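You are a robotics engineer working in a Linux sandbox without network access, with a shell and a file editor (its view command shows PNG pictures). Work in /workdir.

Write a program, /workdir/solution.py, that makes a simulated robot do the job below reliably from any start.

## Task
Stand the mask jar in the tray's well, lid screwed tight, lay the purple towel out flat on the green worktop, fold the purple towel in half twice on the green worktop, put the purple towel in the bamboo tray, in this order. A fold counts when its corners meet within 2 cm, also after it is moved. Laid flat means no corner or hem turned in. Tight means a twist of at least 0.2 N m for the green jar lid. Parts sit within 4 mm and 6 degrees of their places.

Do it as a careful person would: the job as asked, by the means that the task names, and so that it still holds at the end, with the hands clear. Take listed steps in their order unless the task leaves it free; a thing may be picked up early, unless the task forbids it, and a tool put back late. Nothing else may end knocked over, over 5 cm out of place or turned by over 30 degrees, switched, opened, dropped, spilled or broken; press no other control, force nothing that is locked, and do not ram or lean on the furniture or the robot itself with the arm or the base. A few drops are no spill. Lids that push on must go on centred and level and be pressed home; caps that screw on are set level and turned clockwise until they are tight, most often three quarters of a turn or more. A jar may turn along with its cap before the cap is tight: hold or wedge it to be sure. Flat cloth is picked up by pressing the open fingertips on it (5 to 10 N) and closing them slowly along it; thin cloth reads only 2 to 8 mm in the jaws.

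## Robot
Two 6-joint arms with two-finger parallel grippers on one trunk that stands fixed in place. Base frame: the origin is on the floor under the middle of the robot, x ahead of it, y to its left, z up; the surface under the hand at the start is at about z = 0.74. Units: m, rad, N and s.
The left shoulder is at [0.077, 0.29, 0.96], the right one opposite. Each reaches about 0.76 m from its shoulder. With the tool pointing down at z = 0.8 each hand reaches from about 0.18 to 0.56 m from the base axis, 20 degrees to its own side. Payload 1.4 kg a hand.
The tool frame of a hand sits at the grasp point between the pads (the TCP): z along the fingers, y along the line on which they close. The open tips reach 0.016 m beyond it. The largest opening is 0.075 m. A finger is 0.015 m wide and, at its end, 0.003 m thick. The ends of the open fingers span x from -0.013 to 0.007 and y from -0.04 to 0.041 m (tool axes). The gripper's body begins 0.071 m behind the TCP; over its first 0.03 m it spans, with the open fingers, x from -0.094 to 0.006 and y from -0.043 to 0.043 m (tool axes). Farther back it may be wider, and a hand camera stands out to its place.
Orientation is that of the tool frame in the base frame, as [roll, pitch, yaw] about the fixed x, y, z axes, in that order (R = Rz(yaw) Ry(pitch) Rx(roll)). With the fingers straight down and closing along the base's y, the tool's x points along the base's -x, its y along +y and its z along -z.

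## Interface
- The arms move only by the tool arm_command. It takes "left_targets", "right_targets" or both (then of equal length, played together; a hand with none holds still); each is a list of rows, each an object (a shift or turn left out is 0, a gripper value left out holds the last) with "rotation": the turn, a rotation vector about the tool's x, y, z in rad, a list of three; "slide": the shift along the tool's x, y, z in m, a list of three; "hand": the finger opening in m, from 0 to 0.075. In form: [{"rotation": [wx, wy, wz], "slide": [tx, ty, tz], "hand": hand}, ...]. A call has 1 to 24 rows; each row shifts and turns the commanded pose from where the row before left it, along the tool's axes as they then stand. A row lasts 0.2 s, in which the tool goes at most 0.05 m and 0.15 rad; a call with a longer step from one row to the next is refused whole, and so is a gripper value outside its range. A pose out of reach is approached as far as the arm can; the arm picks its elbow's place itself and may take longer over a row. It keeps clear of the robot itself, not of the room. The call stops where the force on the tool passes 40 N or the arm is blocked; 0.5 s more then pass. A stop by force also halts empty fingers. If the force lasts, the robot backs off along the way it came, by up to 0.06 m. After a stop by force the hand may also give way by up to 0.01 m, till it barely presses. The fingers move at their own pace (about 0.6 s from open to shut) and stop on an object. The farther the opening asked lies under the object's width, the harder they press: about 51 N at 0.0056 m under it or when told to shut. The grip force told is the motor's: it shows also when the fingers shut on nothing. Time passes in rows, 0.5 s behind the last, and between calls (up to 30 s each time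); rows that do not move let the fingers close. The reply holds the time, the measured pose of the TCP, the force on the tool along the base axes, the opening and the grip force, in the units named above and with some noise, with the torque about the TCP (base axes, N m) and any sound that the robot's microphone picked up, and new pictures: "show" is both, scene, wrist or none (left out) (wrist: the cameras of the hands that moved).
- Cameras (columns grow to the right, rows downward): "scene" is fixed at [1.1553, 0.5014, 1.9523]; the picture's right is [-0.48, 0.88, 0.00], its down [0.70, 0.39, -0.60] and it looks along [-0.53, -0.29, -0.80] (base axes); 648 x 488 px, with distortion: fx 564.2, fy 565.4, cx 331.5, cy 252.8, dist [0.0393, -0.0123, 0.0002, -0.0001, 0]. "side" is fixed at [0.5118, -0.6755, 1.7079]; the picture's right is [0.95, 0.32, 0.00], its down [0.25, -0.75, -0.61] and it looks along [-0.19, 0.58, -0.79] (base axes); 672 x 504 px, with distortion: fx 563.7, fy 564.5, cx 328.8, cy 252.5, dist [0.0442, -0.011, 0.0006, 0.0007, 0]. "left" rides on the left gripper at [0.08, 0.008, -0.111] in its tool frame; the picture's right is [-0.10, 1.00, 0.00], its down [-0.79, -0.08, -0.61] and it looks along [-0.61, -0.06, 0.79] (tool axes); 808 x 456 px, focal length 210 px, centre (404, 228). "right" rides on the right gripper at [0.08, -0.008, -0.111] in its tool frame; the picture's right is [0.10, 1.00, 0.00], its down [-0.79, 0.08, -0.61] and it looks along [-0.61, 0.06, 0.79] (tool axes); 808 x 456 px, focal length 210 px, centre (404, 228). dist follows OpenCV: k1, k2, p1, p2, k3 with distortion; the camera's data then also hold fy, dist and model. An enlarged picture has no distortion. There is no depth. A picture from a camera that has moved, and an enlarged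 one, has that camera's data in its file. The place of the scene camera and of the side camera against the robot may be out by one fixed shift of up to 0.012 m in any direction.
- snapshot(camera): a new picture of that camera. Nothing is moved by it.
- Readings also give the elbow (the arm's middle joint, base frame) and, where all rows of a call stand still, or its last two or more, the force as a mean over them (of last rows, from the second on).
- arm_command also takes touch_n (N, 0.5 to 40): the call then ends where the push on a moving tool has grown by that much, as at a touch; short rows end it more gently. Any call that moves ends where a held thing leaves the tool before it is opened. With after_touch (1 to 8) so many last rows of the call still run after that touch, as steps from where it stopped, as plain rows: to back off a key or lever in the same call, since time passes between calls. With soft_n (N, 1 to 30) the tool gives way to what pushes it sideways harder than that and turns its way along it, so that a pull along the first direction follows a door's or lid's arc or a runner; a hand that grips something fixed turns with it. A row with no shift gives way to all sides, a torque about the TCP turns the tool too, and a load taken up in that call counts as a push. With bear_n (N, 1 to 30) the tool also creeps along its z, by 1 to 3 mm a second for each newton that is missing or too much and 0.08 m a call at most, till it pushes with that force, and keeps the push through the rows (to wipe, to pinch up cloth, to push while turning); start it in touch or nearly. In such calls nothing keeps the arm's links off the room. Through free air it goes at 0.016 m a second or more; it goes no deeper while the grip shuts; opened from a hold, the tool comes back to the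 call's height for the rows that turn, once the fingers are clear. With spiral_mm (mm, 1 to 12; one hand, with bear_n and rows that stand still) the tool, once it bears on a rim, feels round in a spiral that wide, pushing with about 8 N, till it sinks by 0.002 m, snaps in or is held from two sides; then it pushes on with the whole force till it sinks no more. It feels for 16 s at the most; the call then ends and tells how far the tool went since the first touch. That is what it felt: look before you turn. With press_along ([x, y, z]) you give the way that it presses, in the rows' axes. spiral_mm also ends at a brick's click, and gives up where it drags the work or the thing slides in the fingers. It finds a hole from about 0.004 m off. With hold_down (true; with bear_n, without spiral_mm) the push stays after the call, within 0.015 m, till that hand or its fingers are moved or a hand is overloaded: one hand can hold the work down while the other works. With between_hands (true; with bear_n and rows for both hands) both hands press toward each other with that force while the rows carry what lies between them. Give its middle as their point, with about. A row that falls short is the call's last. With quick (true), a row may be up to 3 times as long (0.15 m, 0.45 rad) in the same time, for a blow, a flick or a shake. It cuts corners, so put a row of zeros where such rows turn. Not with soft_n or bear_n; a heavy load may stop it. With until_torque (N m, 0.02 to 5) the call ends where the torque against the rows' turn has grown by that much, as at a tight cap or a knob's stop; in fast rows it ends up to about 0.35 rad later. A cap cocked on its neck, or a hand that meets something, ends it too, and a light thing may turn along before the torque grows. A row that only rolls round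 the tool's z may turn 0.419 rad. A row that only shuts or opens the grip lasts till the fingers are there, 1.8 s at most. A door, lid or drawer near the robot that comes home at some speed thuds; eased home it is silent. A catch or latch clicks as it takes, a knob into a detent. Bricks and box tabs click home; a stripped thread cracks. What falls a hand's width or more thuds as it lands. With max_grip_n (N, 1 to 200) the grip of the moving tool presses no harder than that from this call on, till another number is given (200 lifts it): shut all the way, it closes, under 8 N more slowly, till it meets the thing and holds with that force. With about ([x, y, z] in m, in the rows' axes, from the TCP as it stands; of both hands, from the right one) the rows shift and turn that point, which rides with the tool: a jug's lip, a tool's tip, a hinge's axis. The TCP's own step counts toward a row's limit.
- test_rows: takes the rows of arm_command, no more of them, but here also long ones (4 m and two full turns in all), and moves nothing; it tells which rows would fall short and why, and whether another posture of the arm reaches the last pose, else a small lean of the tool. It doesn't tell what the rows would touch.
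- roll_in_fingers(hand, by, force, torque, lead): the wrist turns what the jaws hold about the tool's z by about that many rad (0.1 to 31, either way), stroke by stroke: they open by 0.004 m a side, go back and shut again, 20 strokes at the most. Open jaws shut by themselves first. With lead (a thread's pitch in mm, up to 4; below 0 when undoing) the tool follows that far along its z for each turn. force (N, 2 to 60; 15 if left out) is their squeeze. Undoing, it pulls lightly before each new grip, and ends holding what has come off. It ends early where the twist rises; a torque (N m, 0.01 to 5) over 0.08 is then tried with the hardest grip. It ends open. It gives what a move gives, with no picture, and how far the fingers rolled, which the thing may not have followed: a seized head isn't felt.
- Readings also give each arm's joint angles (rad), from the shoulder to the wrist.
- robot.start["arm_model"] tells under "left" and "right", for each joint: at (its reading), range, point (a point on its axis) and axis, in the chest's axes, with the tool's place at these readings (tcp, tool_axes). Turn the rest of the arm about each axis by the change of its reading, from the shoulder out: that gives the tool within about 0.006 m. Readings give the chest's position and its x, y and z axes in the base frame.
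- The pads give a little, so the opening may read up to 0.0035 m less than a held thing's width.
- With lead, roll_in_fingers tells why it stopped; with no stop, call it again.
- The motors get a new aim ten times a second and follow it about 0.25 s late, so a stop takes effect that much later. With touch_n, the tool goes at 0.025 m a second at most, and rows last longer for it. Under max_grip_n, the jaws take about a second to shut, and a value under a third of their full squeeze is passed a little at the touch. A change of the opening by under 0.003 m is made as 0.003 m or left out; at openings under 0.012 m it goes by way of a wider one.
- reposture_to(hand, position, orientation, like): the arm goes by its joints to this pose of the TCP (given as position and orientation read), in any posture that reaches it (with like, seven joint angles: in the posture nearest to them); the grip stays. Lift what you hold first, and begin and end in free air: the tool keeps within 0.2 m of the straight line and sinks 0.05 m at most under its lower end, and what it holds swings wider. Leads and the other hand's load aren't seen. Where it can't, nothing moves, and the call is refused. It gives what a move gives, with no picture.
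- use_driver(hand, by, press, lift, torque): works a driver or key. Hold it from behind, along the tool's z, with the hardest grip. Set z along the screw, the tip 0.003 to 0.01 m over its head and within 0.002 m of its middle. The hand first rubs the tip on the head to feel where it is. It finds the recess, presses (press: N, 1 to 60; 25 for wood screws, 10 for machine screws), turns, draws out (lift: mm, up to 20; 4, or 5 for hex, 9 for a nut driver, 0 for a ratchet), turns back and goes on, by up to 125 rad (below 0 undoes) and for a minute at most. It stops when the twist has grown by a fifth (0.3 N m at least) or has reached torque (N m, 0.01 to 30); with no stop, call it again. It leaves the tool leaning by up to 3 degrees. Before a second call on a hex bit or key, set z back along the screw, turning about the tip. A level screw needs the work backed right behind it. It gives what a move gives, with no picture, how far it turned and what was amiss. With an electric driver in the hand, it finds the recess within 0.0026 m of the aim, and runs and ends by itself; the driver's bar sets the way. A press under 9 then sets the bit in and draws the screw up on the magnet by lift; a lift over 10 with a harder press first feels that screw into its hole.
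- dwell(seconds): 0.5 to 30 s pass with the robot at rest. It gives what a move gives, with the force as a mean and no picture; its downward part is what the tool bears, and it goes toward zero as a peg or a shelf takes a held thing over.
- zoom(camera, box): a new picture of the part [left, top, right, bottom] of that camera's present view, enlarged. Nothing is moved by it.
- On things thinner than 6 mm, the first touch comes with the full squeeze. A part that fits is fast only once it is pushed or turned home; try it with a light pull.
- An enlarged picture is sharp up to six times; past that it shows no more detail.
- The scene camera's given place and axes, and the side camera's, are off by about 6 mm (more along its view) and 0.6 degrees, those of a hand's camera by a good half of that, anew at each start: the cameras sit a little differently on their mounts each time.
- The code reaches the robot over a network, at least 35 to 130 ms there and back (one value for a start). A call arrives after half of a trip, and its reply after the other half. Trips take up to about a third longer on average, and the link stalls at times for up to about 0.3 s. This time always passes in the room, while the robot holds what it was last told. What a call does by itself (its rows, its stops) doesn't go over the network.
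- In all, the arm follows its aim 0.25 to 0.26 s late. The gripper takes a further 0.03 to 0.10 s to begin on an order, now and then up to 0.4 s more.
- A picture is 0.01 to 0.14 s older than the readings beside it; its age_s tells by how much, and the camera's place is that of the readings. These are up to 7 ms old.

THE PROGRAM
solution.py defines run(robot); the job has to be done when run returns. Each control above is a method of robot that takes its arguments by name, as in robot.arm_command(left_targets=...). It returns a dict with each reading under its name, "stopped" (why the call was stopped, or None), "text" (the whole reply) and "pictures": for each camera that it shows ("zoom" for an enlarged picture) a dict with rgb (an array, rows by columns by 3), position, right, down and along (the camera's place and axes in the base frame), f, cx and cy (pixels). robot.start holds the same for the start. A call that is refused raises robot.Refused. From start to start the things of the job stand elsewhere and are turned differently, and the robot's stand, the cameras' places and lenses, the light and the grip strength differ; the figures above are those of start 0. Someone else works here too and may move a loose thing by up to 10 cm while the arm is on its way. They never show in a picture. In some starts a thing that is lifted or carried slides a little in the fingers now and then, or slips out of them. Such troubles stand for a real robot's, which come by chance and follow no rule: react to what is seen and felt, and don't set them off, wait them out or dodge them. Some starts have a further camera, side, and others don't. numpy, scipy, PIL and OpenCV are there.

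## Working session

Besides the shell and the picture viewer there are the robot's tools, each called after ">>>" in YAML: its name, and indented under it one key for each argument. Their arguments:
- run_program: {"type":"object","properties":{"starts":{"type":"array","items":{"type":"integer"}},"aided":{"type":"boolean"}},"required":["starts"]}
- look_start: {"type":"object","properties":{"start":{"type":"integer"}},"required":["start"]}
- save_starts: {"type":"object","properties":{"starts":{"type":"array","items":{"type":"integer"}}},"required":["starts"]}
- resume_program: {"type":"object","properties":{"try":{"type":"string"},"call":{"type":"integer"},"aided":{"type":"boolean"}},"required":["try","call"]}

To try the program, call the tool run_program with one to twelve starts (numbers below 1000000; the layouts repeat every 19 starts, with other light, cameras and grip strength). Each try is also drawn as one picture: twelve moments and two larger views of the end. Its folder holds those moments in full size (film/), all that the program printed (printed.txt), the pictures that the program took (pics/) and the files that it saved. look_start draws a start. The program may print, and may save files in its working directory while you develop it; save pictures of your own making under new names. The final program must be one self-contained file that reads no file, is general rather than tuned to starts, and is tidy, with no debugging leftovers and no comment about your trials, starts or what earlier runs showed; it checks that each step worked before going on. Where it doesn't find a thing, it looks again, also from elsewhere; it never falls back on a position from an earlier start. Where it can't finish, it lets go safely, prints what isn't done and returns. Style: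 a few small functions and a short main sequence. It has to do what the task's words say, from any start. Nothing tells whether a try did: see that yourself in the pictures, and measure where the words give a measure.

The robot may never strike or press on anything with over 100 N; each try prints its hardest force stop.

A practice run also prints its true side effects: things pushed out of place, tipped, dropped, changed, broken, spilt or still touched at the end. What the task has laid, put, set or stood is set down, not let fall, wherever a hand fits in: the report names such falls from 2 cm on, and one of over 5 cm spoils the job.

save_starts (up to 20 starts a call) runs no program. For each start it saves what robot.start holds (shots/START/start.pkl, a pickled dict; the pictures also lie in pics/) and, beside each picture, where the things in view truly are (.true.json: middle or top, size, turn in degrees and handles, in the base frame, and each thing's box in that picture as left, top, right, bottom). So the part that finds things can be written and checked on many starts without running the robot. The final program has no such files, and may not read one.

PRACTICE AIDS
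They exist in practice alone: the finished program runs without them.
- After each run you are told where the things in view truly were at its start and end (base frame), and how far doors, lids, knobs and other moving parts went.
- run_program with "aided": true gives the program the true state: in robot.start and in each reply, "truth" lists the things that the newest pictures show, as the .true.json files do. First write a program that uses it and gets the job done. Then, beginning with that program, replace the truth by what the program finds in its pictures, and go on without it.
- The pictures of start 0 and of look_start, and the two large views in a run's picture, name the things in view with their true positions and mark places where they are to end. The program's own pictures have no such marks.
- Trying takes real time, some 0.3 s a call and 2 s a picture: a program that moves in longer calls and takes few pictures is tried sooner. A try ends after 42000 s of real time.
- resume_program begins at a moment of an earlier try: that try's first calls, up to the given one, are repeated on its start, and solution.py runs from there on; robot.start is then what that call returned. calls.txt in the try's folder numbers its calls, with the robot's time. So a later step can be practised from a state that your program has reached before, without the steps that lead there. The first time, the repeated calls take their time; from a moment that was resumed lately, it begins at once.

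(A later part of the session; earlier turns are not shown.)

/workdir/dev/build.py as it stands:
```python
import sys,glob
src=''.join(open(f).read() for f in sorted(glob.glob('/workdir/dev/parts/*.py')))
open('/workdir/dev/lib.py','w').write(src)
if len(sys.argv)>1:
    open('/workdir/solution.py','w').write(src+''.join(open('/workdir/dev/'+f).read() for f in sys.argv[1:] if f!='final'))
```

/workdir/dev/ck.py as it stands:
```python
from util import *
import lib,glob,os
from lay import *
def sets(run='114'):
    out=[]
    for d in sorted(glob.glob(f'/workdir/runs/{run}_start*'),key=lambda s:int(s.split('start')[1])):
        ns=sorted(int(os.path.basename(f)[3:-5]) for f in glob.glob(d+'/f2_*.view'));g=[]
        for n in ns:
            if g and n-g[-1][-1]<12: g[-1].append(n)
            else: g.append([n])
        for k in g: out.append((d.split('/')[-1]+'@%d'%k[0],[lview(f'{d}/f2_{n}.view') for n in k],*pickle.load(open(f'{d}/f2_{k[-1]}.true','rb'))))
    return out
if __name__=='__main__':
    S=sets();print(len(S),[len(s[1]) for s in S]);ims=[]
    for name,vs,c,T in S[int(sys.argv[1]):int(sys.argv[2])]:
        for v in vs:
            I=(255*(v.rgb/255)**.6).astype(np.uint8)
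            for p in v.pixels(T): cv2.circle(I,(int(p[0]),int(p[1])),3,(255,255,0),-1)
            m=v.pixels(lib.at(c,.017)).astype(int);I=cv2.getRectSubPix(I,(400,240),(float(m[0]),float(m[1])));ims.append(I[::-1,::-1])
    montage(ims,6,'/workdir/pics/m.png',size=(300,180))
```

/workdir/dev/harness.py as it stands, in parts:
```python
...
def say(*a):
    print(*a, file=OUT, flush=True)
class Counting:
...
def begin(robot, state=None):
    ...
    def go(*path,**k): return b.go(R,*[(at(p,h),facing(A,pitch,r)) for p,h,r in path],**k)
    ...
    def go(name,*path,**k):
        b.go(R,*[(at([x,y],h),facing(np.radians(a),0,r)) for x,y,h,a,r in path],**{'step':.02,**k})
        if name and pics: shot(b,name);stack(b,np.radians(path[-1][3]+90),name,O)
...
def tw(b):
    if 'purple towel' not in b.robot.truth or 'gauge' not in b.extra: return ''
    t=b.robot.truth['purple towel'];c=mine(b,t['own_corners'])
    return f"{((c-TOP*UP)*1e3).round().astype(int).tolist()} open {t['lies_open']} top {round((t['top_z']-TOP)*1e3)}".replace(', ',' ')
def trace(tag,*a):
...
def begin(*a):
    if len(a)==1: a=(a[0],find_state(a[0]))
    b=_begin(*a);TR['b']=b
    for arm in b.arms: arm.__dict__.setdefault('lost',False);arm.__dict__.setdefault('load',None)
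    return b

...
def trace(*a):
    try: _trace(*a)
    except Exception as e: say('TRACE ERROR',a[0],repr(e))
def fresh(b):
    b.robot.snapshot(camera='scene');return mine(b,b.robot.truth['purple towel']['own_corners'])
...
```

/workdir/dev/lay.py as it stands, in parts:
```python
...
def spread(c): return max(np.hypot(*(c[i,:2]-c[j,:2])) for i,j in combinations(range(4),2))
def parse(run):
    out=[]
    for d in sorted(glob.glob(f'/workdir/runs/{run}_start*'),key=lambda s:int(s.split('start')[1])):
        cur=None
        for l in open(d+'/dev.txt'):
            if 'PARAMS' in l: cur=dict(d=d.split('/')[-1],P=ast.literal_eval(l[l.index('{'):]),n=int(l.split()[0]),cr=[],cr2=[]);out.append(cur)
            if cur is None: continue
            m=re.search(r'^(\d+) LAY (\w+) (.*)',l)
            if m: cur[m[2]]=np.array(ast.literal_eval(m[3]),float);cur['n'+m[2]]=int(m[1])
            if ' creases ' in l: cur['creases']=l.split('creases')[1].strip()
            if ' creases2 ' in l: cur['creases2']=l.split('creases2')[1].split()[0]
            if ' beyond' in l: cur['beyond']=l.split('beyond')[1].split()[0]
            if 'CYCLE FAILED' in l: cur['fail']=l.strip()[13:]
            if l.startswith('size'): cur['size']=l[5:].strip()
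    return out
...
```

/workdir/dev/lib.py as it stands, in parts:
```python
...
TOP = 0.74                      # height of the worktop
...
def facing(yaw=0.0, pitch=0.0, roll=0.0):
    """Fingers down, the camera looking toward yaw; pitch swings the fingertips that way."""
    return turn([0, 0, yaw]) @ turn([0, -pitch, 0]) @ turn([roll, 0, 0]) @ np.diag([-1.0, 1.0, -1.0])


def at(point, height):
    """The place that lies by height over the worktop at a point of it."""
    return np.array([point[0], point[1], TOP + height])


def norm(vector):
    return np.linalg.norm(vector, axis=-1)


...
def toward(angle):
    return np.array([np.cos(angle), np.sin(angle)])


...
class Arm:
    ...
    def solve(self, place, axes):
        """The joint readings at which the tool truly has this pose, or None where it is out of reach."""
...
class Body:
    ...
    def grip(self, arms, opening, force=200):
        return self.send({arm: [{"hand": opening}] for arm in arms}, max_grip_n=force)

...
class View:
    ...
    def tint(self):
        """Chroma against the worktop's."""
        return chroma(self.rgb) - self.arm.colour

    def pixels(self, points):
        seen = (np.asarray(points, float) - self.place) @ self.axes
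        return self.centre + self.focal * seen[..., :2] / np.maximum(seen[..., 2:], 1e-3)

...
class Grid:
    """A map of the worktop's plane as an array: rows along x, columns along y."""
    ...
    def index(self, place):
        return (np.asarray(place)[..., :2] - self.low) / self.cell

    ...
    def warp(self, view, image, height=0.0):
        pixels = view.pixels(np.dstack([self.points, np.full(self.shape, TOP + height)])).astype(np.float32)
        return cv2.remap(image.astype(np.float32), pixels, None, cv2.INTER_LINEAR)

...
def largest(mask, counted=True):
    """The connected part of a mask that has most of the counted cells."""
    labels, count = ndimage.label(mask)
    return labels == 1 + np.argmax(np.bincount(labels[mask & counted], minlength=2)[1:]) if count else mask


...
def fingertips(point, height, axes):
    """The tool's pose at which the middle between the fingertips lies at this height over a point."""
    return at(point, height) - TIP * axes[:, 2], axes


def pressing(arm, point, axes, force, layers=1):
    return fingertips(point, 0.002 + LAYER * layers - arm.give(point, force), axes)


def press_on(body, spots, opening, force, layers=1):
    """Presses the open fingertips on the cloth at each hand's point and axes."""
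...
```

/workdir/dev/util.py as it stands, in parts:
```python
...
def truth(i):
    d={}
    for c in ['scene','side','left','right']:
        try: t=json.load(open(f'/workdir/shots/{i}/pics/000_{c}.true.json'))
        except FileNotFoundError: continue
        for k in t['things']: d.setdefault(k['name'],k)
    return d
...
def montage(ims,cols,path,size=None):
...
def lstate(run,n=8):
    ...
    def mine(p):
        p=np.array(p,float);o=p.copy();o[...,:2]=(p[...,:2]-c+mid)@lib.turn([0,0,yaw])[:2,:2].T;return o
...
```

View /workdir/pics/m.png

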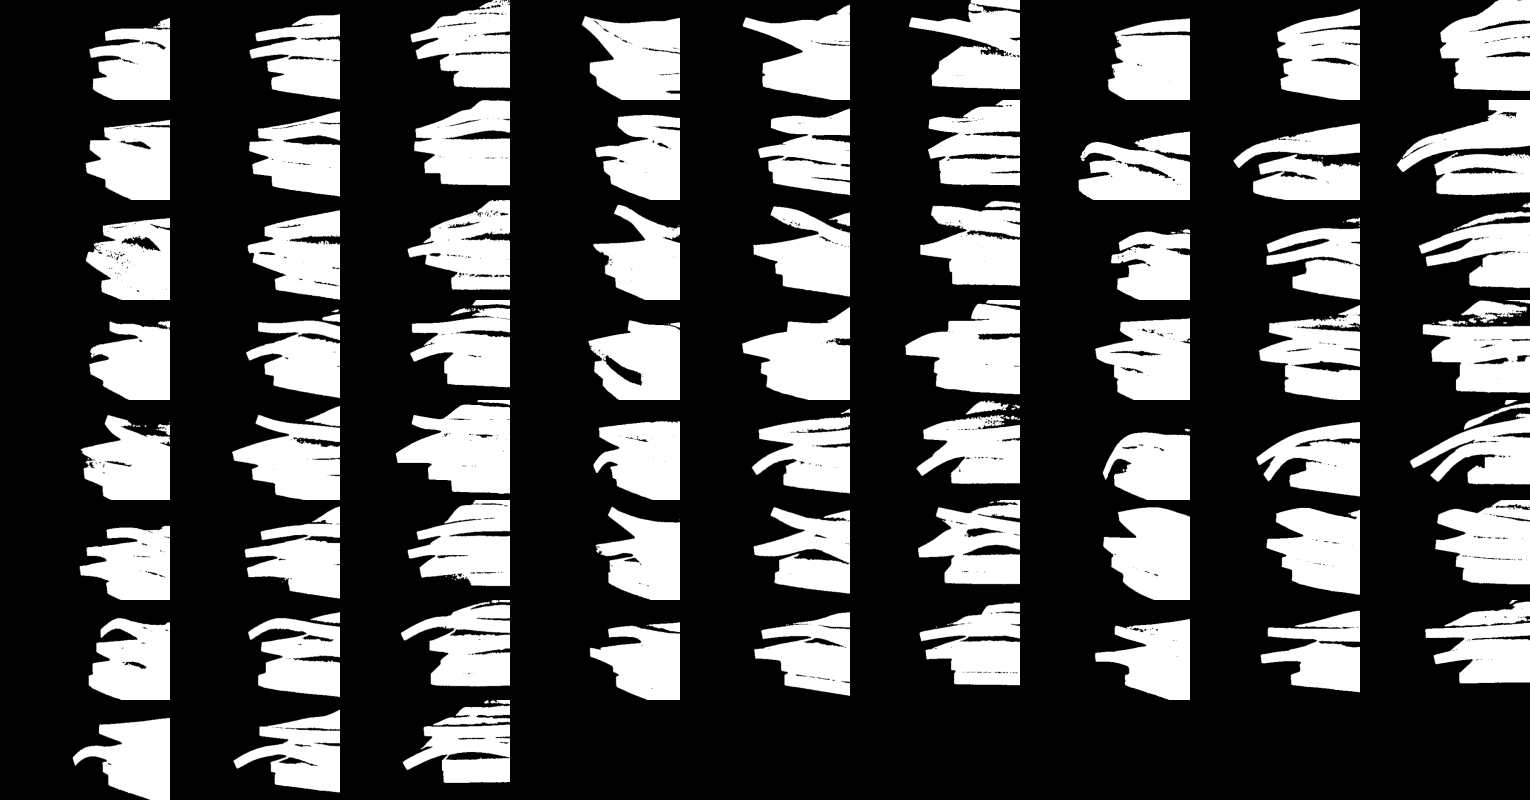

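```bash
cd /workdir/dev; cat > ck2.py <<'E'
from ck import *
from lib import *
np.set_printoptions(linewidth=200,precision=1,suppress=True)
TH=float(os.environ.get('TH',-.27))
def tips4(views,point,way=np.pi/4,show=None):
    grid,tips=Grid(point-0.04,point+0.04,0.0005),[]
    masks=[largest(ndimage.median_filter(v.tint[...,1]<TH,5)) for v in views]
    for h in np.arange(0,0.04,0.001):
        points=np.r_[grid.points[np.min([grid.warp(v,m,h) for v,m in zip(views,masks)],0)>0.5],[point-1-h*9]]
        reach=points@toward(way)
        tips.append(points[reach>reach.max()-0.001].mean(0))
    tips=np.array(tips)
    steps=np.minimum(norm(np.diff(tips,axis=0)),.003);flaw=np.r_[1,steps[1:]+steps[:-1],1]
    lv=min(((a,b,c,d) for a in range(1,6) for b in range(a+4,13) for c in range(b+3,30) for d in range(c+5,40)),key=lambda l:flaw[list(l)].sum())
    if show is not None: show+=masks
    return tips[list(lv)],lv,flaw[list(lv)]
if __name__=='__main__':
  ims=[]
  for name,vs,c,T in sets():
    M=[];p,lv,fl=tips4(vs,c,show=M);e=(p-T[:,:2])*1e3;e-=np.median(e,0)
    print(name[9:],lv,np.round((T[:,2]-TOP)*1e3).astype(int),np.round(e).astype(int).tolist(),'%.0f %.0f'%(spread(p)*1e3,spread(T)*1e3),fl*1e3)
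    for v,m in zip(vs,M):
        q=v.pixels(at(c,.017));ims.append(cv2.getRectSubPix(m.astype(np.uint8)*255,(400,240),(float(q[0]),float(q[1])))[::-1,::-1])
  montage(ims,9,'/workdir/pics/m.png',size=(170,100))
E
time python3 ck2.py
```

```text
0@511 (5, 9, 14, 20) [ 4  8 12 18] [[1, 0], [0, 0], [0, 0], [-1, 0]] 30 31 [0.2 1.3 0.6 0.5]
8@272 (4, 11, 21, 28) [ 3 10 27 21] [[0, 0], [0, 0], [-11, -5], [21, 14]] 13 25 [0.5 0.7 3.3 0.8]
8@533 (3, 9, 14, 20) [ 3  9 13 20] [[0, 0], [0, 0], [1, -1], [0, 0]] 11 11 [0.5 0.2 0.4 0.5]
12@362 (2, 9, 18, 23) [ 3  9 17 21] [[0, 0], [0, 0], [0, 0], [0, 0]] 15 15 [1.9 0.2 0.4 2.3]
12@1033 (3, 10, 16, 26) [ 3  9 14 25] [[0, 0], [0, 0], [1, 0], [0, 0]] 14 14 [0.2 0.  0.2 0.1]
13@403 (4, 10, 13, 36) [ 4  9  8 43] [[-3, 2], [14, -2], [-3, 2], [3, -5]] 51 48 [0.5 1.1 1.8 1.9]
16@331 (1, 5, 15, 23) [ 3 13 13 22] [[2, -1], [-9, 0], [0, 1], [0, 0]] 20 21 [3.9 1.2 3.  0.6]
17@378 (4, 9, 16, 31) [ 3  9 15 30] [[0, 0], [0, 0], [1, 0], [0, 1]] 14 16 [0.3 1.  0.7 1.6]
17@626 (3, 10, 15, 28) [ 4  9  9 13] [[-2, 3], [22, -3], [2, -4], [-56, 25]] 58 33 [3.1 0.7 1.  5.4]
17@888 (4, 8, 13, 23) [ 4  9 11 22] [[0, 0], [0, -2], [0, 0], [-1, 1]] 25 28 [1.3 3.6 0.5 0.4]
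18@308 (3, 7, 10, 17) [ 4 10 16 24] [[0, -2], [0, -3], [-12, 2], [15, 8]] 13 17 [0.9 1.8 0.4 0.4]
18@528 (3, 7, 16, 23) [ 3  9 15 23] [[0, 1], [0, -1], [0, 0], [0, 0]] 22 22 [0.5 1.6 0.5 0.4]
18@750 (1, 6, 13, 26) [ 3  8 13 26] [[1, -1], [0, -1], [0, 1], [0, 2]] 20 22 [3.7 4.2 0.2 0.8]
21@500 (3, 8, 12, 23) [ 3  8  6 21] [[0, 0], [19, -1], [-3, 1], [0, 0]] 14 18 [1.  1.1 2.7 0.6]
22@617 (5, 9, 12, 17) [4 9 3 7] [[4, 3], [23, -4], [-4, -3], [-28, 10]] 16 39 [1.1 2.4 3.7 4.1]
24@284 (1, 8, 14, 21) [ 3  6 12 18] [[27, -19], [0, 0], [0, 0], [0, 1]] 22 30 [6.  1.1 0.8 3.3]
24@609 (4, 8, 15, 32) [ 3  9 13 30] [[0, 0], [2, 0], [0, 0], [0, 0]] 13 15 [0.6 1.7 0.5 1.1]
24@894 (5, 12, 19, 29) [ 4 11 18 27] [[0, 0], [-1, 0], [0, 0], [0, 0]] 14 13 [1.1 1.1 0.4 0.8]
25@476 (5, 9, 12, 20) [ 4  9 16 18] [[0, 0], [2, -1], [-6, 5], [0, 0]] 26 26 [0.1 1.6 2.2 1. ]
30@332 (3, 7, 15, 21) [ 3  9 15 20] [[0, 1], [0, -1], [0, 0], [0, 0]] 17 17 [0.5 4.3 0.7 0.7]
30@554 (3, 7, 14, 23) [ 3  8 13 22] [[0, 0], [23, -16], [0, 1], [0, 0]] 27 23 [0.1 6.  0.7 0.8]
30@859 (3, 11, 14, 24) [ 3  9 10 23] [[15, -21], [8, 5], [-9, 0], [-8, 0]] 32 17 [4.2 0.9 3.5 0.8]
real	0m4.118s
user	0m4.028s
sys	0m0.187s
```

```bash
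cd /workdir/runs; echo == 16; grep -B6 "CYCLE FAILED a hand" 114_start16/dev.txt | cut -c1-260; echo == 12; awk '/^423 PARAMS/,/^697 PARAMS/' 114_start12/dev.txt | cut -c1-230 | head -50
```

```text
== 16
193 shape 1.011 [[267 -102 5] [543 -86 3] [525 348 3] [254 328 3]] open 1.0 top 8
193 survey 0.03491 [ 2.8  2.2 -0.   8.3] [-14.   -1.7]
193 FLAT
197 corner l [253. 326.] seen-true [(3, -0.8, -2.2)]
199 corner r [267. -99.] seen-true [(0, 0.2, 3.2)]
  ! 201 arm_command ['stopped in row 4 (left hand): the force on the tool passed its limit at 40 N (the readings are from after the stop); the commanded pose is now the measured one']
CYCLE FAILED a hand was stopped over the towel
--
211 shape 1.008 [[267 -102 5] [543 -86 3] [525 348 3] [254 328 3]] open 1.0 top 8
211 survey 0.03491 [ 2.8  2.  -0.4  7.2] [-14.1  -1.8]
211 FLAT
215 corner l [252. 326.] seen-true [(3, -1.5, -2.2)]
217 corner r [268. -99.] seen-true [(0, 0.8, 2.6)]
  ! 219 arm_command ['stopped in row 4 (left hand): the force on the tool passed its limit at 40 N (the readings are from after the stop); the commanded pose is now the measured one']
CYCLE FAILED a hand was stopped over the towel
== 12
423 PARAMS 0 {'y': 0.008, 'slack': 0.004, 'c1': 0.135, 'c2': 0.219, 'over': 0.007, 'land': 0.009}
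426 shape 0.243 [[166 -241 23] [176 -234 28] [169 -238 8] [165 -246 14]] open 0.26 top 44
429 pinch r [314 -270 32] [-0.0 0.02 -0.0] Fz 10.5 gap 11.5
435 shape 0.218 [[318 180 4] [303 167 9] [412 149 3] [390 135 5]] open 0.21 top 68
435 edge 0.15 0.05522 1.00 -0.02626
435 grip [496.6  82.8] -0.14
438 pinch r [515 100 26] [0.82 -0.07 -0.24] Fz 9.9 gap 7.7
441 FAILED the towel was not found
448 shape 0.171 [[336 4 5] [331 -3 9] [406 -79 3] [409 -104 5]] open 0.19 top 79
448 edge 0.13 0.13 -1.00 -0.19
448 grip [355.8 -30.7] -0.04897
451 pinch l [359 -30 22] [0.0 -0.01 -0.05] Fz 11.1 gap 10.2
455 shape 0.104 [[291 193 6] [293 221 45] [394 -44 3] [395 -69 4]] open 0.31 top 62
455 grip [411.5 -29.6] 0.14
458 pinch r [415 -24 20] [0.0 0.02 0.14] Fz 8.5 gap 7.7
467 stretch 0.36 0.02901 0.004 0.0074
475 shape 0.347 [[422 211 3] [279 269 5] [268 -75 3] [270 -128 3]] open 0.36 top 42
475 edge 0.40 -0.01894 -1.00 -0.32
475 grip [284.7 232. ] -0.31
478 pinch l [287 236 17] [0.01 0.01 -0.31] Fz 7.9 gap 7.7
478 grip [284.8 -92.3] 0.15
481 pinch r [287 -84 19] [-0.0 0.03 0.15] Fz 6.7 gap 6.5
487 stretch 0.36 0.02965 0.0065 0.0065
495 shape 0.381 [[418 247 3] [316 311 4] [275 -83 3] [287 -132 3]] open 0.39 top 45
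495 edge 0.42 0.007229 -1.00 -0.31
495 grip [292.8 -93.8] 0.36
498 pinch r [296 -87 20] [-0.01 0.02 0.36] Fz 4.7 gap 6.8
498 grip [312.7 259.5] 0.32
501 pinch l [313 259 20] [-0.0 -0.01 0.33] Fz 9.3 gap 5.0
507 stretch 0.39 0.02273 0.0047 0.0065
515 shape 0.490 [[471 203 3] [315 305 5] [276 -111 3] [287 -160 3]] open 0.5 top 42
515 edge 0.40 -0.48 1.00 -0.17
515 grip [444.9 175.7] -0.36
518 pinch l [446 176 18] [0.0 -0.0 -0.35] Fz 9.1 gap 4.3
518 grip [ 314.8 -131.5] -1.27
521 pinch r [320 -127 18] [0.01 0.02 -1.27] Fz 5.8 gap 2.8
527 stretch 0.37 0.02253 0.0043 0.0028
534 shape 0.532 [[603 320 3] [339 272 26] [582 -55 3] [533 -87 3]] open 0.55 top 38
534 edge 0.41 0.46 -1.00 -0.07228
534 grip [561.2 -60.9] -0.24
537 pinch r [583 -42 23] [0.61 -0.06 -0.29] Fz 8.8 gap 12.4
537 grip [379.6 245.1] 0.18
540 pinch l [385 241 19] [0.01 -0.03 0.18] Fz 8.1 gap 3.1
547 stretch 0.42 0.01071 0.0028 0.0084
555 shape 0.580 [[482 162 3] [257 312 21] [461 -41 9] [250 -186 15]] open 0.58 top 34
555 edge 0.20 -0.10 1.00 -0.12
555 grip [453.  140.5] -0.46
558 pinch l [454 139 18] [0.0 -0.0 -0.46] Fz 8.0 gap 4.3
562 shape 0.161 [[513 300 38] [259 385 6] [572 137 9] [423 -69 14]] open 0.57 top 54
562 grip [527.8 118.3] 1.46
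```

```bash
cd /workdir/runs; echo == 0; awk '/^577 PARAMS/,/wall/' 114_start0/dev.txt | grep -v -E "corner|crease|far " | cut -c1-170 | head -14; echo == 22; awk '/^679 PARAMS/,/wall/' 114_start22/dev.txt | cut -c1-170 | head -24; echo == 25;  awk '/^542 PARAMS/,/wall/' 114_start25/dev.txt | grep -E "shape|FAIL|edge" | cut -c1-150 | head -40
```

```text
== 0
577 PARAMS 1 {'y': 0.008, 'slack': 0.001, 'c1': 0.137, 'c2': 0.219, 'over': 0.007, 'land': 0.009}
580 shape 0.225 [[201 -286 22] [192 -294 17] [188 -311 15] [187 -311 9]] open 0.27 top 40
583 pinch r [331 -335 31] [0.0 -0.01 0.0] Fz 11.6 gap 4.3
589 shape 0.245 [[389 19 15] [368 -9 8] [415 -113 3] [411 90 3]] open 0.25 top 70
589 edge 0.21 0.08551 1.00 -0.12
589 grip [456.6 -31.7] 0.07336
592 pinch r [460 -28 19] [0.02 0.04 0.08] Fz 8.8 gap 0.0
592 FAILED the fingers missed the towel
598 shape 0.240 [[386 32 15] [369 0 8] [436 -93 3] [402 105 3]] open 0.24 top 70
598 edge 0.16 0.75 -1.00 -0.17
598 grip [363.7  25.8] 1.11
601 pinch l [377 14 23] [0.04 -0.06 1.12] Fz 9.8 gap 7.0
605 shape 0.138 [[317 202 36] [310 64 3] [438 -101 3] [401 108 3]] open 0.35 top 61
605 grip [420.1 -63.8] 0.95
== 22
679 PARAMS 1 {'y': 0.008, 'slack': 0.001, 'c1': 0.137, 'c2': 0.219, 'over': 0.007, 'land': 0.009}
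682 shape 0.254 [[300 -234 10] [290 -251 13] [297 -268 14] [292 -248 8]] open 0.28 top 46
685 pinch r [318 -272 33] [-0.01 -0.0 0.0] Fz 11.1 gap 13.7
691 shape 0.241 [[352 222 3] [361 199 3] [370 190 12] [377 67 3]] open 0.25 top 57
691 edge 0.16 0.24 1.00 0.0102
694 slid [449. 163.] [-49.2 -34.6] l [426 132 38] [0.08 0.0 -0.34] Fz 8.7 gap 49.7
697 shape 0.249 [[313 192 3] [320 172 3] [333 160 3] [360 31 3]] open 0.26 top 57
697 edge 0.17 0.31 1.00 -0.03333
697 grip [474.6 102.5] -0.22
700 pinch r [487 131 27] [0.9 -0.11 -0.4] Fz 6.5 gap 4.3
703 FAILED the towel was not found
710 shape 0.215 [[376 -31 25] [389 -41 23] [468 80 3] [353 -1 3]] open 0.21 top 80
710 edge 0.17 2.12 1.00 -0.03927
710 grip [345.1  16.7] 2.92
713 pinch l [362 3 24] [0.07 -0.05 -2.92] Fz 8.2 gap 10.4
717 FAILED the towel was not found
724 shape 0.158 [[480 363 15] [484 322 42] [373 362 18] [526 217 3]] open 0.17 top 75
724 edge 0.18 0.33 -1.00 0.02754
727 slid [453.5 295. ] [-37.1 -68.1] l [441 237 39] [0.08 0.02 -0.01] Fz 9.9 gap 50.0
730 shape 0.166 [[465 298 18] [463 253 37] [348 300 16] [479 179 3]] open 0.18 top 65
730 edge 0.19 0.38 -1.00 -0.03402
730 grip [401.2 164.4] 0.94
733 pinch r [411 191 30] [0.35 0.51 0.94] Fz 7.3 gap 10.1
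736 FAILED the towel was not found
== 25
545 shape 0.245 [[190 -275 15] [179 -301 21] [178 -307 14] [179 -291 9]] open 0.28 top 45
554 shape 0.243 [[353 63 30] [336 47 3] [428 -98 6] [394 116 3]] open 0.24 top 67
554 edge 0.23 -0.07177 1.00 -0.16
561 shape 0.147 [[345 86 24] [334 50 3] [432 -99 7] [397 117 3]] open 0.26 top 71
581 shape 0.486 [[512 65 8] [516 93 3] [301 -194 3] [374 -16 3]] open 0.48 top 43
581 edge 0.28 -0.36 -1.00 -0.18
601 shape 0.514 [[459 81 3] [533 244 3] [277 182 12] [275 66 6]] open 0.51 top 37
601 edge 0.32 -1.24 -1.00 -0.05802
608 shape 0.063 [[526 51 3] [509 225 3] [423 -5 16] [358 -24 5]] open 0.38 top 45
628 shape 0.403 [[485 156 10] [483 356 3] [264 131 3] [407 33 3]] open 0.39 top 55
628 edge 0.20 -2.17 1.00 -0.12
636 shape 0.153 [[444 -150 3] [246 -16 3] [330 -247 32] [310 -253 3]] open 0.32 top 65
641 FAILED the fingers missed the towel
652 shape 0.352 [[446 -142 3] [247 -5 3] [217 -247 8] [312 -242 3]] open 0.36 top 64
652 edge 0.18 1.46 1.00 -0.14
659 shape 0.128 [[387 99 3] [298 291 19] [186 -46 5] [281 -39 3]] open 0.45 top 53
676 shape 0.459 [[481 157 23] [317 339 3] [316 -26 3] [457 23 3]] open 0.46 top 48
676 edge 0.34 0.42 1.00 -0.08268
700 shape 0.626 [[409 136 3] [582 271 15] [365 -87 6] [588 -187 3]] open 0.59 top 32
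700 edge 0.23 -0.19 -1.00 -0.21
707 shape 0.269 [[409 136 3] [574 265 3] [340 -75 59] [536 -229 3]] open 0.59 top 59
732 shape 0.623 [[275 264 3] [506 114 4] [251 -212 3] [484 -79 3]] open 0.63 top 37
732 edge 0.40 0.55 1.00 -0.12
751 shape 0.499 [[568 196 3] [502 -36 3] [352 -244 19] [614 -234 3]] open 0.51 top 27
751 edge 0.16 -0.03269 1.00 0.07624
757 shape 0.411 [[587 205 3] [430 27 3] [334 -222 21] [541 -146 3]] open 0.42 top 45
757 edge 0.40 -0.60 -1.00 -0.06267
777 shape 0.571 [[268 207 4] [456 41 3] [321 -283 53] [482 -150 7]] open 0.58 top 53
777 edge 0.19 0.13 1.00 -0.12
784 shape 0.228 [[245 256 3] [454 198 22] [442 -196 3] [528 -72 7]] open 0.57 top 50
807 shape 0.659 [[385 101 5] [618 247 3] [402 -88 3] [612 -241 3]] open 0.62 top 33
807 edge 0.41 0.59 -1.00 -0.0383
825 shape 0.563 [[269 204 5] [544 202 3] [353 18 3] [328 -214 4]] open 0.57 top 32
825 edge 0.42 0.13 -1.00 -0.32
```

```bash
cd /workdir/dev; cat > e2.py <<'E'
from lay import *
np.set_printoptions(linewidth=200,precision=1,suppress=True)
C=[c for c in parse('114') if 'F2' in c]
for c in C:
    L=[l for l in open(f"/workdir/runs/{c['d']}/dev.txt") if l[0].isdigit() and c['nF1']<int(l.split()[0])<=c['nF2']]
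    o=[]
    for l in L:
        if ' crease2 ' in l or ' creases2 ' in l:
            p=np.array(re.findall(r'-?\d+',l[l.index('[['):l.index(']]')]),float).reshape(4,3);p=p[np.argsort(p[:,2])];lo=p[:2];up=p[2:][np.argsort(-p[2:,1])]
            o.append('t%3d,%3d u%3d,%3d'%(*(up[0]-lo[0])[:2],*(up[1]-lo[0])[:2]))
        if 'beyond' in l: o.append('seen %5s'%l.split()[2])
        if 'pinch' in l: o.append('g%4s'%l.split()[-1])
        if 'landed' in l: o.append(l[l.index('['):l.index(']')+1])
    p=c['F2']-c['F2'][0];q=c['F1']
    print('%3s'%c['d'][9:],' | '.join(o),'-> s%3d t%3d,%3d u%3d,%3d R%3d'%(p[1,0],*p[2,:2],*p[3,:2],(q[2]-q[3])[0]))
import glob
D=[]
for f in glob.glob('/workdir/runs/114*/dev.txt'):
    for l in open(f):
        if ' pinch ' in l:
            for m in re.finditer(r'([lr]) \[(-?\d+) (-?\d+) (-?\d+)\] \[[^\]]*\] Fz (\S+) gap (\S+)',l):
                D.append((np.hypot(int(m[2])-97,int(m[3])-(290 if m[1]=='l' else -290)),float(m[5]),float(m[6]),int(m[4])))
D=np.array(D);D=D[D[:,3]<30]
for a,b in zip([0,180,200,225,250,300,350,450],[180,200,225,250,300,350,450,900]):
    d=D[(D[:,0]>=a)&(D[:,0]<b)]
    if len(d): print(a,len(d),np.percentile(d[:,1],[0,10,50,90,100]),(d[:,2]<1.5).sum())
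E
python3 e2.py
```

```text
  0 g 6.6 | [3.1 1.8] | g 4.8 | t-15,-64 u -8,-74 | t-12,-63 u -6,-70 | seen -13.1 | t  7,-61 u 13,-63 | [4.9 2.5] -> s  7 t 18, -8 u 24,-18 R  1
  8 g 7.2 | [5.4 4.3] | g 4.8 | t-15,-26 u-35,-42 | t-15,-26 u-36,-43 | seen -13.8 | t  9,-29 u-13,-42 | [6.4 4.8] -> s -5 t  7,  1 u-14,-13 R  1
  8 g 6.9 | [5.8 4.8] | g 5.1 | t-10,-33 u -8,-46 | t -3,-35 u -3,-45 | seen  -1.6 | t  2,-33 u  2,-42 | [5.7 5.6] -> s  0 t  8, -7 u  8, -8 R  3
 12 g13.0 | [6.9 6.1] | g 4.7 | t  1,-47 u-55,-97 | t  4,-48 u-52,-93 | seen   0.2 | t  7,-45 u-48,-90 | [6.5 4.1] -> s  5 t 10,  1 u 12, -7 R  8
 12 g 6.2 | [6.1 2.8] | g 4.7 | t -8,-40 u -7,-56 | t -4,-38 u -4,-57 | seen  -1.8 | t  1,-35 u  0,-54 | [5.  3.6] -> s -1 t  2,  5 u  6, -9 R  7
 13 g 5.9 | [3.3 2.7] | g 4.7 | t-17,-52 u-37,-62 | t-17,-52 u-37,-62 | seen -16.2 | t  9,-52 u-12,-59 | [5.2 3.2] -> s  2 t 18, -9 u-16,-43 R  1
 16 g 7.8 | [8.3 8.4] | g 5.0 | t  4,-27 u -4,-38 | t 16,-29 u 11,-40 | seen   1.8 | t 17,-23 u 11,-34 | [9.1 9.6] -> s 10 t 20, -8 u 10, -7 R  9
 17 g 4.9 | [6.1 3.1] | g 4.4 | t-17,-30 u-24,-65 | t-11,-12 u-18,-44 | seen -10.1 | t  4,-14 u -5,-41 | [8.4 7.7] -> s -1 t 11,  3 u  9, -7 R 11
 17 g 6.5 | [4.  3.4] | g 4.9 | t-31,-49 u-28,-53 | t-31,-50 u-28,-54 | seen -26.6 | t  4,-48 u  7,-53 | [6.8 3.2] -> s -5 t 21, -8 u 26,-14 R -2
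 17 g 6.3 | [5.1 3.9] | g 5.1 | t -7,-42 u-10,-60 | t -6,-40 u-10,-59 | seen  -4.9 | t  5,-39 u  1,-58 | [6.  4.6] -> s  0 t 15, -2 u 18,-14 R  8
 18 g 7.7 | [6.4 4.6] | g 4.2 | t-10,-29 u-25,-45 | t -3,-30 u-20,-41 | seen  -3.0 | t  1,-26 u-16,-37 | [6.  6.7] -> s -1 t 12, -1 u -3,-11 R  7
 18 g11.1 | [5.2 4.4] | g 5.0 | t-16,-47 u -8,-63 | t-16,-48 u -8,-64 | seen  -7.3 | t  3,-48 u 10,-64 | [6.7 4.3] -> s -2 t  8,  5 u 17,-11 R -4
 18 g11.1 | [4.9 3.1] | g 5.2 | t  4,-34 u -1,-61 | t  4,-36 u -1,-60 | seen  -2.6 | t 16,-42 u 10,-59 | [6.9 4.7] -> s  8 t 22, -1 u 19,-13 R 10
 21 g 7.3 | [2.3 1.6] | g 4.9 | t-15,-40 u-19,-55 | t-12,-38 u-15,-52 | seen  -9.2 | t  3,-34 u -2,-47 | [3.3 1.9] -> s -5 t 13,  3 u 10,  1 R  6
 22 g 6.5 | [6.2 5. ] | g 5.8 | t-17,-45 u -9,-82 | t-18,-46 u-11,-85 | seen -16.4 | t 11,-44 u 16,-83 | [7.2 4.6] -> s -7 t 16, -3 u 30,-13 R -6
 24 g 6.6 | [3.9 4. ] | g 5.1 | t 15,-45 u 10,-63 | t 22,-43 u 16,-58 | seen   2.9 | t 22,-42 u 16,-58 | [4.2 2.9] -> s 20 t 27, -6 u 26,-15 R 10
 24 g 9.7 | [3.1 1.3] | g 5.1 | t-12,-29 u-18,-57 | t -8,-28 u-15,-54 | seen  -6.9 | t  2,-28 u -6,-53 | [4.5 4.7] -> s -3 t 11, -1 u  3, -4 R  4
 24 g 6.6 | [2.9 1.4] | g 5.1 | t -7,-49 u -8,-61 | t -1,-39 u -2,-51 | seen   0.6 | t  3,-36 u  1,-48 | [4.7 5.1] -> s  1 t 10,  2 u 11, -6 R -4
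 25 g 7.1 | [3.5 1.4] | g 5.0 | t-27,-47 u-12,-53 | t-27,-48 u-11,-54 | seen -12.0 | t -7,-46 u 10,-49 | [5.3 2.5] -> s -5 t  1, -4 u 16,-15 R -9
 30 g11.2 | [0.8 0.8] | g 5.3 | t -4,-37 u -3,-47 | t -4,-37 u -3,-47 | seen  -3.7 | t  8,-31 u  8,-40 | [1.3 1. ] -> s  0 t  9,  7 u 16, -5 R -1
 30 g 7.0 | [-0.8  0.2] | g 4.9 | t-28,-45 u-19,-49 | t-25,-46 u-16,-50 | seen -12.0 | t -4,-44 u  5,-48 | [1.8 1.3] -> s -6 t  7, 10 u 16, -4 R -3
 30 g 8.8 | [ 1.5 -0. ] | g 5.3 | t -8,-40 u-14,-52 | t -7,-40 u-14,-52 | seen  -3.9 | t  8,-39 u  1,-50 | [2.2 1.5] -> s  0 t 14,  9 u  8, -1 R  9
0 2 [5.2 5.4 6.  6.6 6.8] 0
180 20 [1.8 3.  4.5 7.8 8.5] 0
200 28 [ 1.8  3.5  5.3 10.  13.9] 1
225 35 [ 1.9  3.   6.5 11.4 12.4] 0
250 54 [1.9 3.5 5.8 8.1 9.9] 1
300 49 [ 2.   5.   8.1 10.7 12.1] 0
350 104 [ 5.5  6.5  8.3 11.2 13.3] 6
450 120 [ 5.8  7.3  8.8 10.8 12.2] 7
```

```bash
cd /workdir/runs; ls 114_start16 | grep -v -E "^(c|s|l|f2_|t._)[0-9]" | head -20; sed -n 198,203p 114_start16/calls.txt | cut -c1-300; awk '/^226 PARAMS/,/far/' 114_start16/dev.txt | cut -c1-200 | head -9; cd ../dev; cat > e2.py <<'E'
from util import *
from lib import *
import glob
f=sorted(glob.glob('/workdir/runs/114_start16/state_*'))[0];b=lstate('114_start16',int(f.split('_')[-1][:-4]))
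np.set_printoptions(precision=3,suppress=True,linewidth=200)
a=b.left;print(a.limits.T,a.errors,a.points[:2])
for x in(.24,.259,.28,.3):
  p=pressing(a,np.array([x,.304]),facing(-np.pi/2+.035,0,.06),8);print(x,a.solve(*p))
print(b.worktop.numbers)
for k,t in b.truth.items():
    c=t.get('centre') or t.get('top')
    if c and b.mine(c)[1]>.3 and b.mine(c)[1]<.8: print(k,b.mine(c),t.get('size'))
E
python3 e2.py
```

```text
calls.txt
dev.txt
film
film.png
m1.png
m1.view
m10.png
m10.view
m11.png
m11.view
m12.png
m12.view
m2.png
m2.view
m3.png
m3.view
m4.png
m4.view
m5.png
m5.view
198 336.5 s snapshot
199 336.6 s zoom
200 338.1 s arm_command
201 339.6 s arm_command
202 341.1 s arm_command
203 341.9 s reposture_to
226 PARAMS 2 {'y': 0.008, 'slack': 0.001, 'c1': 0.133, 'c2': 0.219, 'over': 0.007, 'land': 0.009}
229 shape 1.009 [[267 -102 5] [543 -86 3] [525 348 3] [254 327 3]] open 1.0 top 8
229 survey 0.03491 [1.7 2.2 0.2 7.3] [-14.1  -1.8]
229 FLAT
233 corner l [252. 325.] seen-true [(3, -1.3, -1.5)]
235 corner r [267. -99.] seen-true [(0, 0.3, 2.7)]
238 pinch l [270 305 18] [0.11 0.01 -1.54] Fz 6.8 gap 5.4 r [281 -75 18] [0.11 0.0 1.61] Fz 4.9 gap 4.3
241 corner l [464. 346.] seen-true [(2, -5.4, -0.8)]
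243 corner r [467. -86.] seen-true [(1, -4.1, 3.0)]
[[-2.583 -1.536  0.035 -1.536  0.035 -2.059]
 [ 3.019  2.059  3.054  1.536  3.107  2.059]] [ 0.004  0.011  0.002  0.017  0.012  0.023  0.005 -0.001 -0.002 -0.001 -0.014 -0.006  0.001 -0.    -0.001 -0.    -0.001] [[0.06  0.3   0.919]
 [0.08  0.3   0.96 ]]
0.24 [ 0.227  0.147  2.789  0.131  1.572 -1.327]
0.259 [ 0.204  0.2    2.715  0.152  1.571 -1.35 ]
0.28 [ 0.184  0.256  2.631  0.18   1.57  -1.371]
0.3 [ 0.167  0.307  2.55   0.21   1.569 -1.387]
[ 0.003  0.133  0.744 -0.371  0.544]
tester wipe [0.403 0.617 0.804] None
compact lid [0.304 0.67  0.814] None
blush compact [0.304 0.67  0.805] [0.066, 0.063, 0.011]
glass cloth [0.537 0.689 0.803] None
stray mascara [0.394 0.73  0.86 ] [0.017, 0.017, 0.12]
tester brush [0.336 0.787 0.808] [0.022, 0.022, 0.167]
```

```bash
cd /workdir/runs; ls 114_start24 | grep state | tr '\n' ' '; grep -n "LAY F" 114_start24/dev.txt | head -2;  grep -h " pinch " 114*/dev.txt | grep -o "gap [0-9.]*" | awk '{print int($2)}' | sort -n | uniq -c | tr '\n' ';'; cd ../dev; sed -n 150,236p harness.py | cut -c1-250; cat q.py; cat exp72.py
```

```text
state_113.pkl state_136.pkl state_139.pkl state_146.pkl state_164.pkl state_182.pkl state_233.pkl state_296.pkl state_305.pkl state_315.pkl state_327.pkl state_338.pkl state_353.pkl state_362.pkl state_375.pkl state_382.pkl state_404.pkl state_414.pkl state_434.pkl state_443.pkl state_462.pkl state_471.pkl state_489.pkl state_507.pkl state_51.pkl state_558.pkl state_621.pkl state_630.pkl state_640.pkl state_652.pkl state_663.pkl state_678.pkl state_687.pkl state_700.pkl state_714.pkl state_721.pkl state_736.pkl state_746.pkl state_773.pkl state_792.pkl state_843.pkl state_9.pkl state_906.pkl state_915.pkl state_925.pkl state_937.pkl state_948.pkl 82:230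 LAY F1 [[480, 265, 3], [500, 266, 15], [480, -158, 10], [470, -170, 3]]
105:279 LAY F2 [[471, 25, 3], [491, 26, 6], [498, 19, 12], [497, 10, 18]]
     15 0;     13 2;     52 3;    224 4;     38 5;     31 6;     28 7;     10 8;      7 9;      6 10;     13 11;      7 12;      3 13;      1 14;      2 15;      3 16;      2 17;      5 18;      1 19;      1 43;    F=lambda a,r=0:facing(-a.sign*np.pi/2,0,a.sign*r)
    pinch1(b,{a:(P[a],F(a,.06)) for a in b.arms},opening=op,force=8);towel(b)
    if pics: keep('f1p',look(b,L,box(L.pose[0],.05,.04)))
    def both(f,*path,**k): return b.move({a:[(at(f[a]+[dx,0],h),F(a)) for dx,h in path] for a in b.arms},**k)
    both(P,(0,.04),step=.025,rest=0)
    G={a:np.array([goal-.2,P[a][1]]) for a in b.arms}
    both(G,(0,.11),step=.025);c=towel(b)[:,:2]
    if pics: shot(b,'f1a')
    T={a:c[fi[k]]+[0,shear-a.sign*(w+.002)] for k,a in enumerate(b.arms)}
    both(T,(-.14,.105),(-.09,.09),(-.055,.06),(-s,.045),step=.02);towel(b);tell(b,L);tell(b,R)
    if pics: shot(b,'f1b');keep('f1q',look(b,L,box(L.pose[0],.05,.04)))
    if hold: return T
    b.send({a:[{'hand':.075},{}] for a in b.arms})
    both(T,(0,.045),(0,.1),(-.1,.18));shot(b,'f1c');return towel(b,'FOLD1')
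def into_tray(b,c,A,near,yc,D=.06,w=.035,pics=True):
    L,R=b.arms;O=(2,3,0,1);u=toward(A);n=toward(A-np.pi/2)
    P=c[:,:2].mean(0)-w*n-(D-.039)*u
    pinch1(b,{R:(P,facing(A-np.pi/2,.25,-.15))},opening=.075,layers=2.5,force=12)
    def go(name,*path,**k):
        b.go(R,*[(at([x,y],h),facing(np.radians(a),0,r)) for x,y,h,a,r in path],**{'step':.02,**k})
        if name and pics: shot(b,name);stack(b,np.radians(path[-1][3]+90),name,O)
    y=yc+.065-w;a=np.degrees(A)-90
    go('',(*P,.06,a,0),(P[0]-.02,P[1]-.05,.15,0,0),(.37,-.15,.25,0,0))
    go('t2',(near+.2,y,.25,90,0),(near+.24,y,.245,90,0),rest=3)
    go('t3',(near+.24,y,.215,90,0),(near+.175,y,.18,90,0),(near+.11,y,.11,90,0),(near+.07,y,.055,90,0))
    b.send({R:[{'hand':.075},{}]});go('t4',(near+.069,y,.055,90,0))
    go('t5',(near+.035,y,.06,90,.2),(near+.01,y,.07,90,.45),step=.012);tell(b,R)
    go('',(near+.04,y,.13,90,.3),(.36,-.15,.2,0,0),step=.035);shot(b,'t6');stack(b,np.pi,'END',O)

def keep_all(name,views):
    pickle.dump([dict(rgb=v.rgb, focal=v.focal, centre=v.centre, place=v.place, axes=v.axes, colour=v.arm.colour, arm=v.arm.side) for v in views],open(name+'.pkl','wb'))
TR={'n':0,'b':None}
def mosaic(b,shape,views,name):
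    g=Grid((.17,-.33),(.75,.4),.0012);acc=np.zeros(g.shape+(3,));W=np.zeros(g.shape)
    for v in views:
        w=g.warp(v,v.clear&(v.beside_hand()>0),.004)**4/(1e-3+(norm(g.points-v.place[:2])/(v.place[2]-TOP))**2+.1)**6+1e-12*g.warp(v,v.clear,.004)
        acc+=w[...,None]*g.warp(v,v.rgb,.004);W+=w
    I=np.clip(acc/np.maximum(W,1e-20)[...,None]*1.2,0,255).astype(np.uint8)
    cs,_=cv2.findContours((shape.grid.read(shape.mask,g.points)>.5).astype(np.uint8),cv2.RETR_EXTERNAL,cv2.CHAIN_APPROX_NONE);cv2.drawContours(I,cs,-1,(255,255,0),1)
    if 'purple towel' in b.robot.truth and 'gauge' in b.extra:
        for k,p in enumerate(g.index(mine(b,b.robot.truth['purple towel']['own_corners']))): cv2.circle(I,(int(p[1]),int(p[0])),3,[(255,0,0),(0,255,255),(255,255,255),(0,0,0)][k],-1)
    cv2.imwrite(name+'.png',I[::-1,::-1,::-1])
def tw(b):
    if 'purple towel' not in b.robot.truth or 'gauge' not in b.extra: return ''
    t=b.robot.truth['purple towel'];c=mine(b,t['own_corners'])
    return f"{((c-TOP*UP)*1e3).round().astype(int).tolist()} open {t['lies_open']} top {round((t['top_z']-TOP)*1e3)}".replace(', ',' ')
def trace(tag,*a):
    b=TR['b'];out=[]
    if tag=='held' or b is None: return
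    if tag=='shot': shot(b,f's{b.robot.n+1}');say(b.robot.n,'shot',tw(b));return
    if tag=='shape':
        mosaic(b,a[0],a[1],f'o{b.robot.n}');keep_all(f'views_{b.robot.n}',a[1]);save_state(b);say(b.robot.n,'shape %.3f'%a[0].share,tw(b),*a[2:]);return
    if a and isinstance(a[0],View):
        v,th,pose=a[:3];I=v.rgb.copy()
        for p in v.pixels(pose[0]+th.points@pose[1].T): cv2.circle(I,(int(p[0]+.5),int(p[1]+.5)),1,(255,0,0),-1)
        TR['n']+=1;cv2.imwrite(f"m{TR['n']}.png",I[::-1,::-1,::-1]);keep(f"m{TR['n']}",v);out.append(f"[m{TR['n']}] {th.name}")
        a=((pose[0]-TOP*UP),)+a[3:]
    for x in a:
        if isinstance(x,Arm):
            r=b.reply;out.append(f"{x.side[0]} {np.round((x.pose[0]-TOP*UP)*1e3).astype(int).tolist()} {rpy(x)} Fz {r[x.side+'_wrist_force'][2]} gap {x.gap*1e3:.1f}".replace(', ',' '))
        elif isinstance(x,tuple): out.append(str(np.round((x[0]-TOP*UP)*1e3,1)))
        elif isinstance(x,np.ndarray): out.append(str(np.round(x*1e3,1)))
        elif isinstance(x,float): out.append(f'{x:.4g}' if abs(x)<.1 else f'{x:.2f}')
        else: out.append(str(x))
    say(b.robot.n,tag,*out)
    if tag=='step': save_state(b,tight=b.tight);keep_all(f'views_{b.robot.n}',b.views)
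    T=b.robot.truth
    if getattr(b.robot,'watch',0) and tag in('turned','down','lid above seat','tight','seated','aligned') and 'mask jar' in T:
        say('      true',*[f"{n[-3:]} {np.round((true_of(b,n)-TOP*UP)*1e3).astype(int)} yaw {T[n]['yaw']} tilt {T[n]['tilt']}" for n in('green jar lid','mask jar')])
def find_state(robot):
    import glob
    if robot.start['t']==0: return None
    j=np.r_[np.array(robot.start['left_joint angles'])[JOINTS],np.array(robot.start['right_joint angles'])[JOINTS]]
    for f in sorted(glob.glob('/workdir/runs/0[5-9]*/state_*.pkl')+glob.glob('/workdir/runs/[1-9]*/state_*.pkl')):
        try: st=pickle.load(open(f,'rb'))
        except Exception: continue
        if abs(np.r_[st['arms'][0]['joints'],st['arms'][1]['joints']]-j).max()<1e-6: say('from',f);return f
    raise RuntimeError('no state')
_begin=begin
def begin(*a):
    if len(a)==1: a=(a[0],find_state(a[0]))
    b=_begin(*a);TR['b']=b
    for arm in b.arms: arm.__dict__.setdefault('lost',False);arm.__dict__.setdefault('load',None)
    return b

def tr(b,tag):
    b.robot.snapshot(camera='left');T=b.robot.truth
import re,sys,os
f=sys.argv[1];s=open(f).read()
s=re.sub(r"Q=dict\(.*","Q=dict(%s)"%sys.argv[2],s,count=1);open(f,'w').write(s);os.system('python3 build.py harness.py '+f)
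Q=dict(n=1)
def run(robot):
    b=begin(robot);P2.update(Q)
    try:
        for i in range(Q['n']):
            if towel_step(b): break
    except Exception:
        import traceback;say(traceback.format_exc())
```

```bash
cd /workdir/dev; cat > exp77.py <<'E'
Q=dict(T=[(.03,4,.03),(.03,8,.03),(.036,5,.03),(.024,6,.025),(.036,5,.045),(.045,4,.045),(.045,8,.037)])
def run(robot):
    b=begin(robot);arm=b.left
    for op,f,ins in Q['T']:
        c=fresh(b);u=c[c[:,2].argmax(),:2];p=u-ins*toward(np.pi/4);axes=facing(-np.pi/4)
        press_on(b,{arm:(p,axes)},op,f,4);say(b.robot.n,'pressed',op,f,ins);trace('at',arm)
        b.grip([arm],0,30);trace('pinch',arm)
        b.go(arm,fingertips(p-.02*toward(np.pi/4),.06,axes),rest=2);fresh(b);say(tw(b),arm.gap)
        b.go(arm,fingertips(p,.025,axes),rest=0);b.grip([arm],.06);b.go(arm,fingertips(p,.07,axes),rest=1)
E
python3 build.py harness.py exp77.py
```

```text
(no output)
```

>>> resume_program:
  try: "114_start24"
  call: 296
  aided: true

```text
start 24: the program ran to its end; ended at 510 s after 63 calls; force stops 0; side effects: none; picture: runs/115_start24/film.png
truly, at the start (base frame, m): mask jar middle [0.366, 0.229, 0.764], turned 138.0 degrees; green jar lid middle [0.389, 0.393, 0.747], turned 128.0 degrees; purple towel middle [0.415, 0.008, 0.766], its own corners [[0.326, -0.039, 0.743], [0.478, -0.104, 0.743], [0.521, 0.068, 0.743], [0.326, -0.022, 0.785]], 24% lying open; green worktop top [0.435, -0.012, 0.74], turned -90.0 degrees; tray top [0.301, -0.348, 0.745], turned -90.0 degrees; bamboo tray middle [0.337, -0.348, 0.753], turned -90.0 degrees; tester wipe middle [0.404, 0.517, 0.804], its own corners [[0.373, 0.55, 0.803], [0.375, 0.49, 0.803], [0.435, 0.484, 0.803],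 [0.433, 0.544, 0.803]], 100% lying open; compact lid middle [0.305, 0.57, 0.814], turned to -0.0 degrees (shut 0.0, open 115.0); blush compact middle [0.305, 0.57, 0.805], turned -90.0 degrees
truly, at the end (base frame, m): mask jar middle [0.47, -0.348, 0.769], turned 36.0 degrees; green jar lid middle [0.47, -0.348, 0.791], turned 130.0 degrees; purple towel middle [0.425, -0.061, 0.753], its own corners [[0.498, 0.033, 0.751], [0.438, -0.03, 0.759], [0.467, 0.038, 0.743], [0.487, 0.04, 0.746]], 25% lying open; green worktop top [0.435, -0.012, 0.74], turned -90.0 degrees; tray top [0.301, -0.348, 0.745], turned -90.0 degrees; bamboo tray middle [0.337, -0.348, 0.753], turned -90.0 degrees; pink scent flask middle [0.275, -0.633, 0.774], turned -85.0 degrees; atomiser pump middle [0.425, -0.653, 0.782], turned -90.0 degrees; purple scent flask middle [0.291, -0.703, 0.774], turned -87.0 degrees; atomiser pump middle [0.425, -0.703, 0.782], turned -90.0 degrees; pump holder middle [0.425, -0.703, 0.769], turned -90.0 degrees; atomiser pump middle [0.425, -0.753, 0.782], turned -90.0 degrees; teal scent flask middle [0.283, -0.772, 0.774], turned -97.0 degrees; polish shaker cord middle [0.834, -0.032, 0.952]; polish shaker plug middle [0.792, -0.04, 1.04], turned 90.0 degrees
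truly, parts that move: compact lid turns from 0 (shut) to 115 (open) degrees: -0 at the start, -0 to -0 on the way, -0 at the end
```

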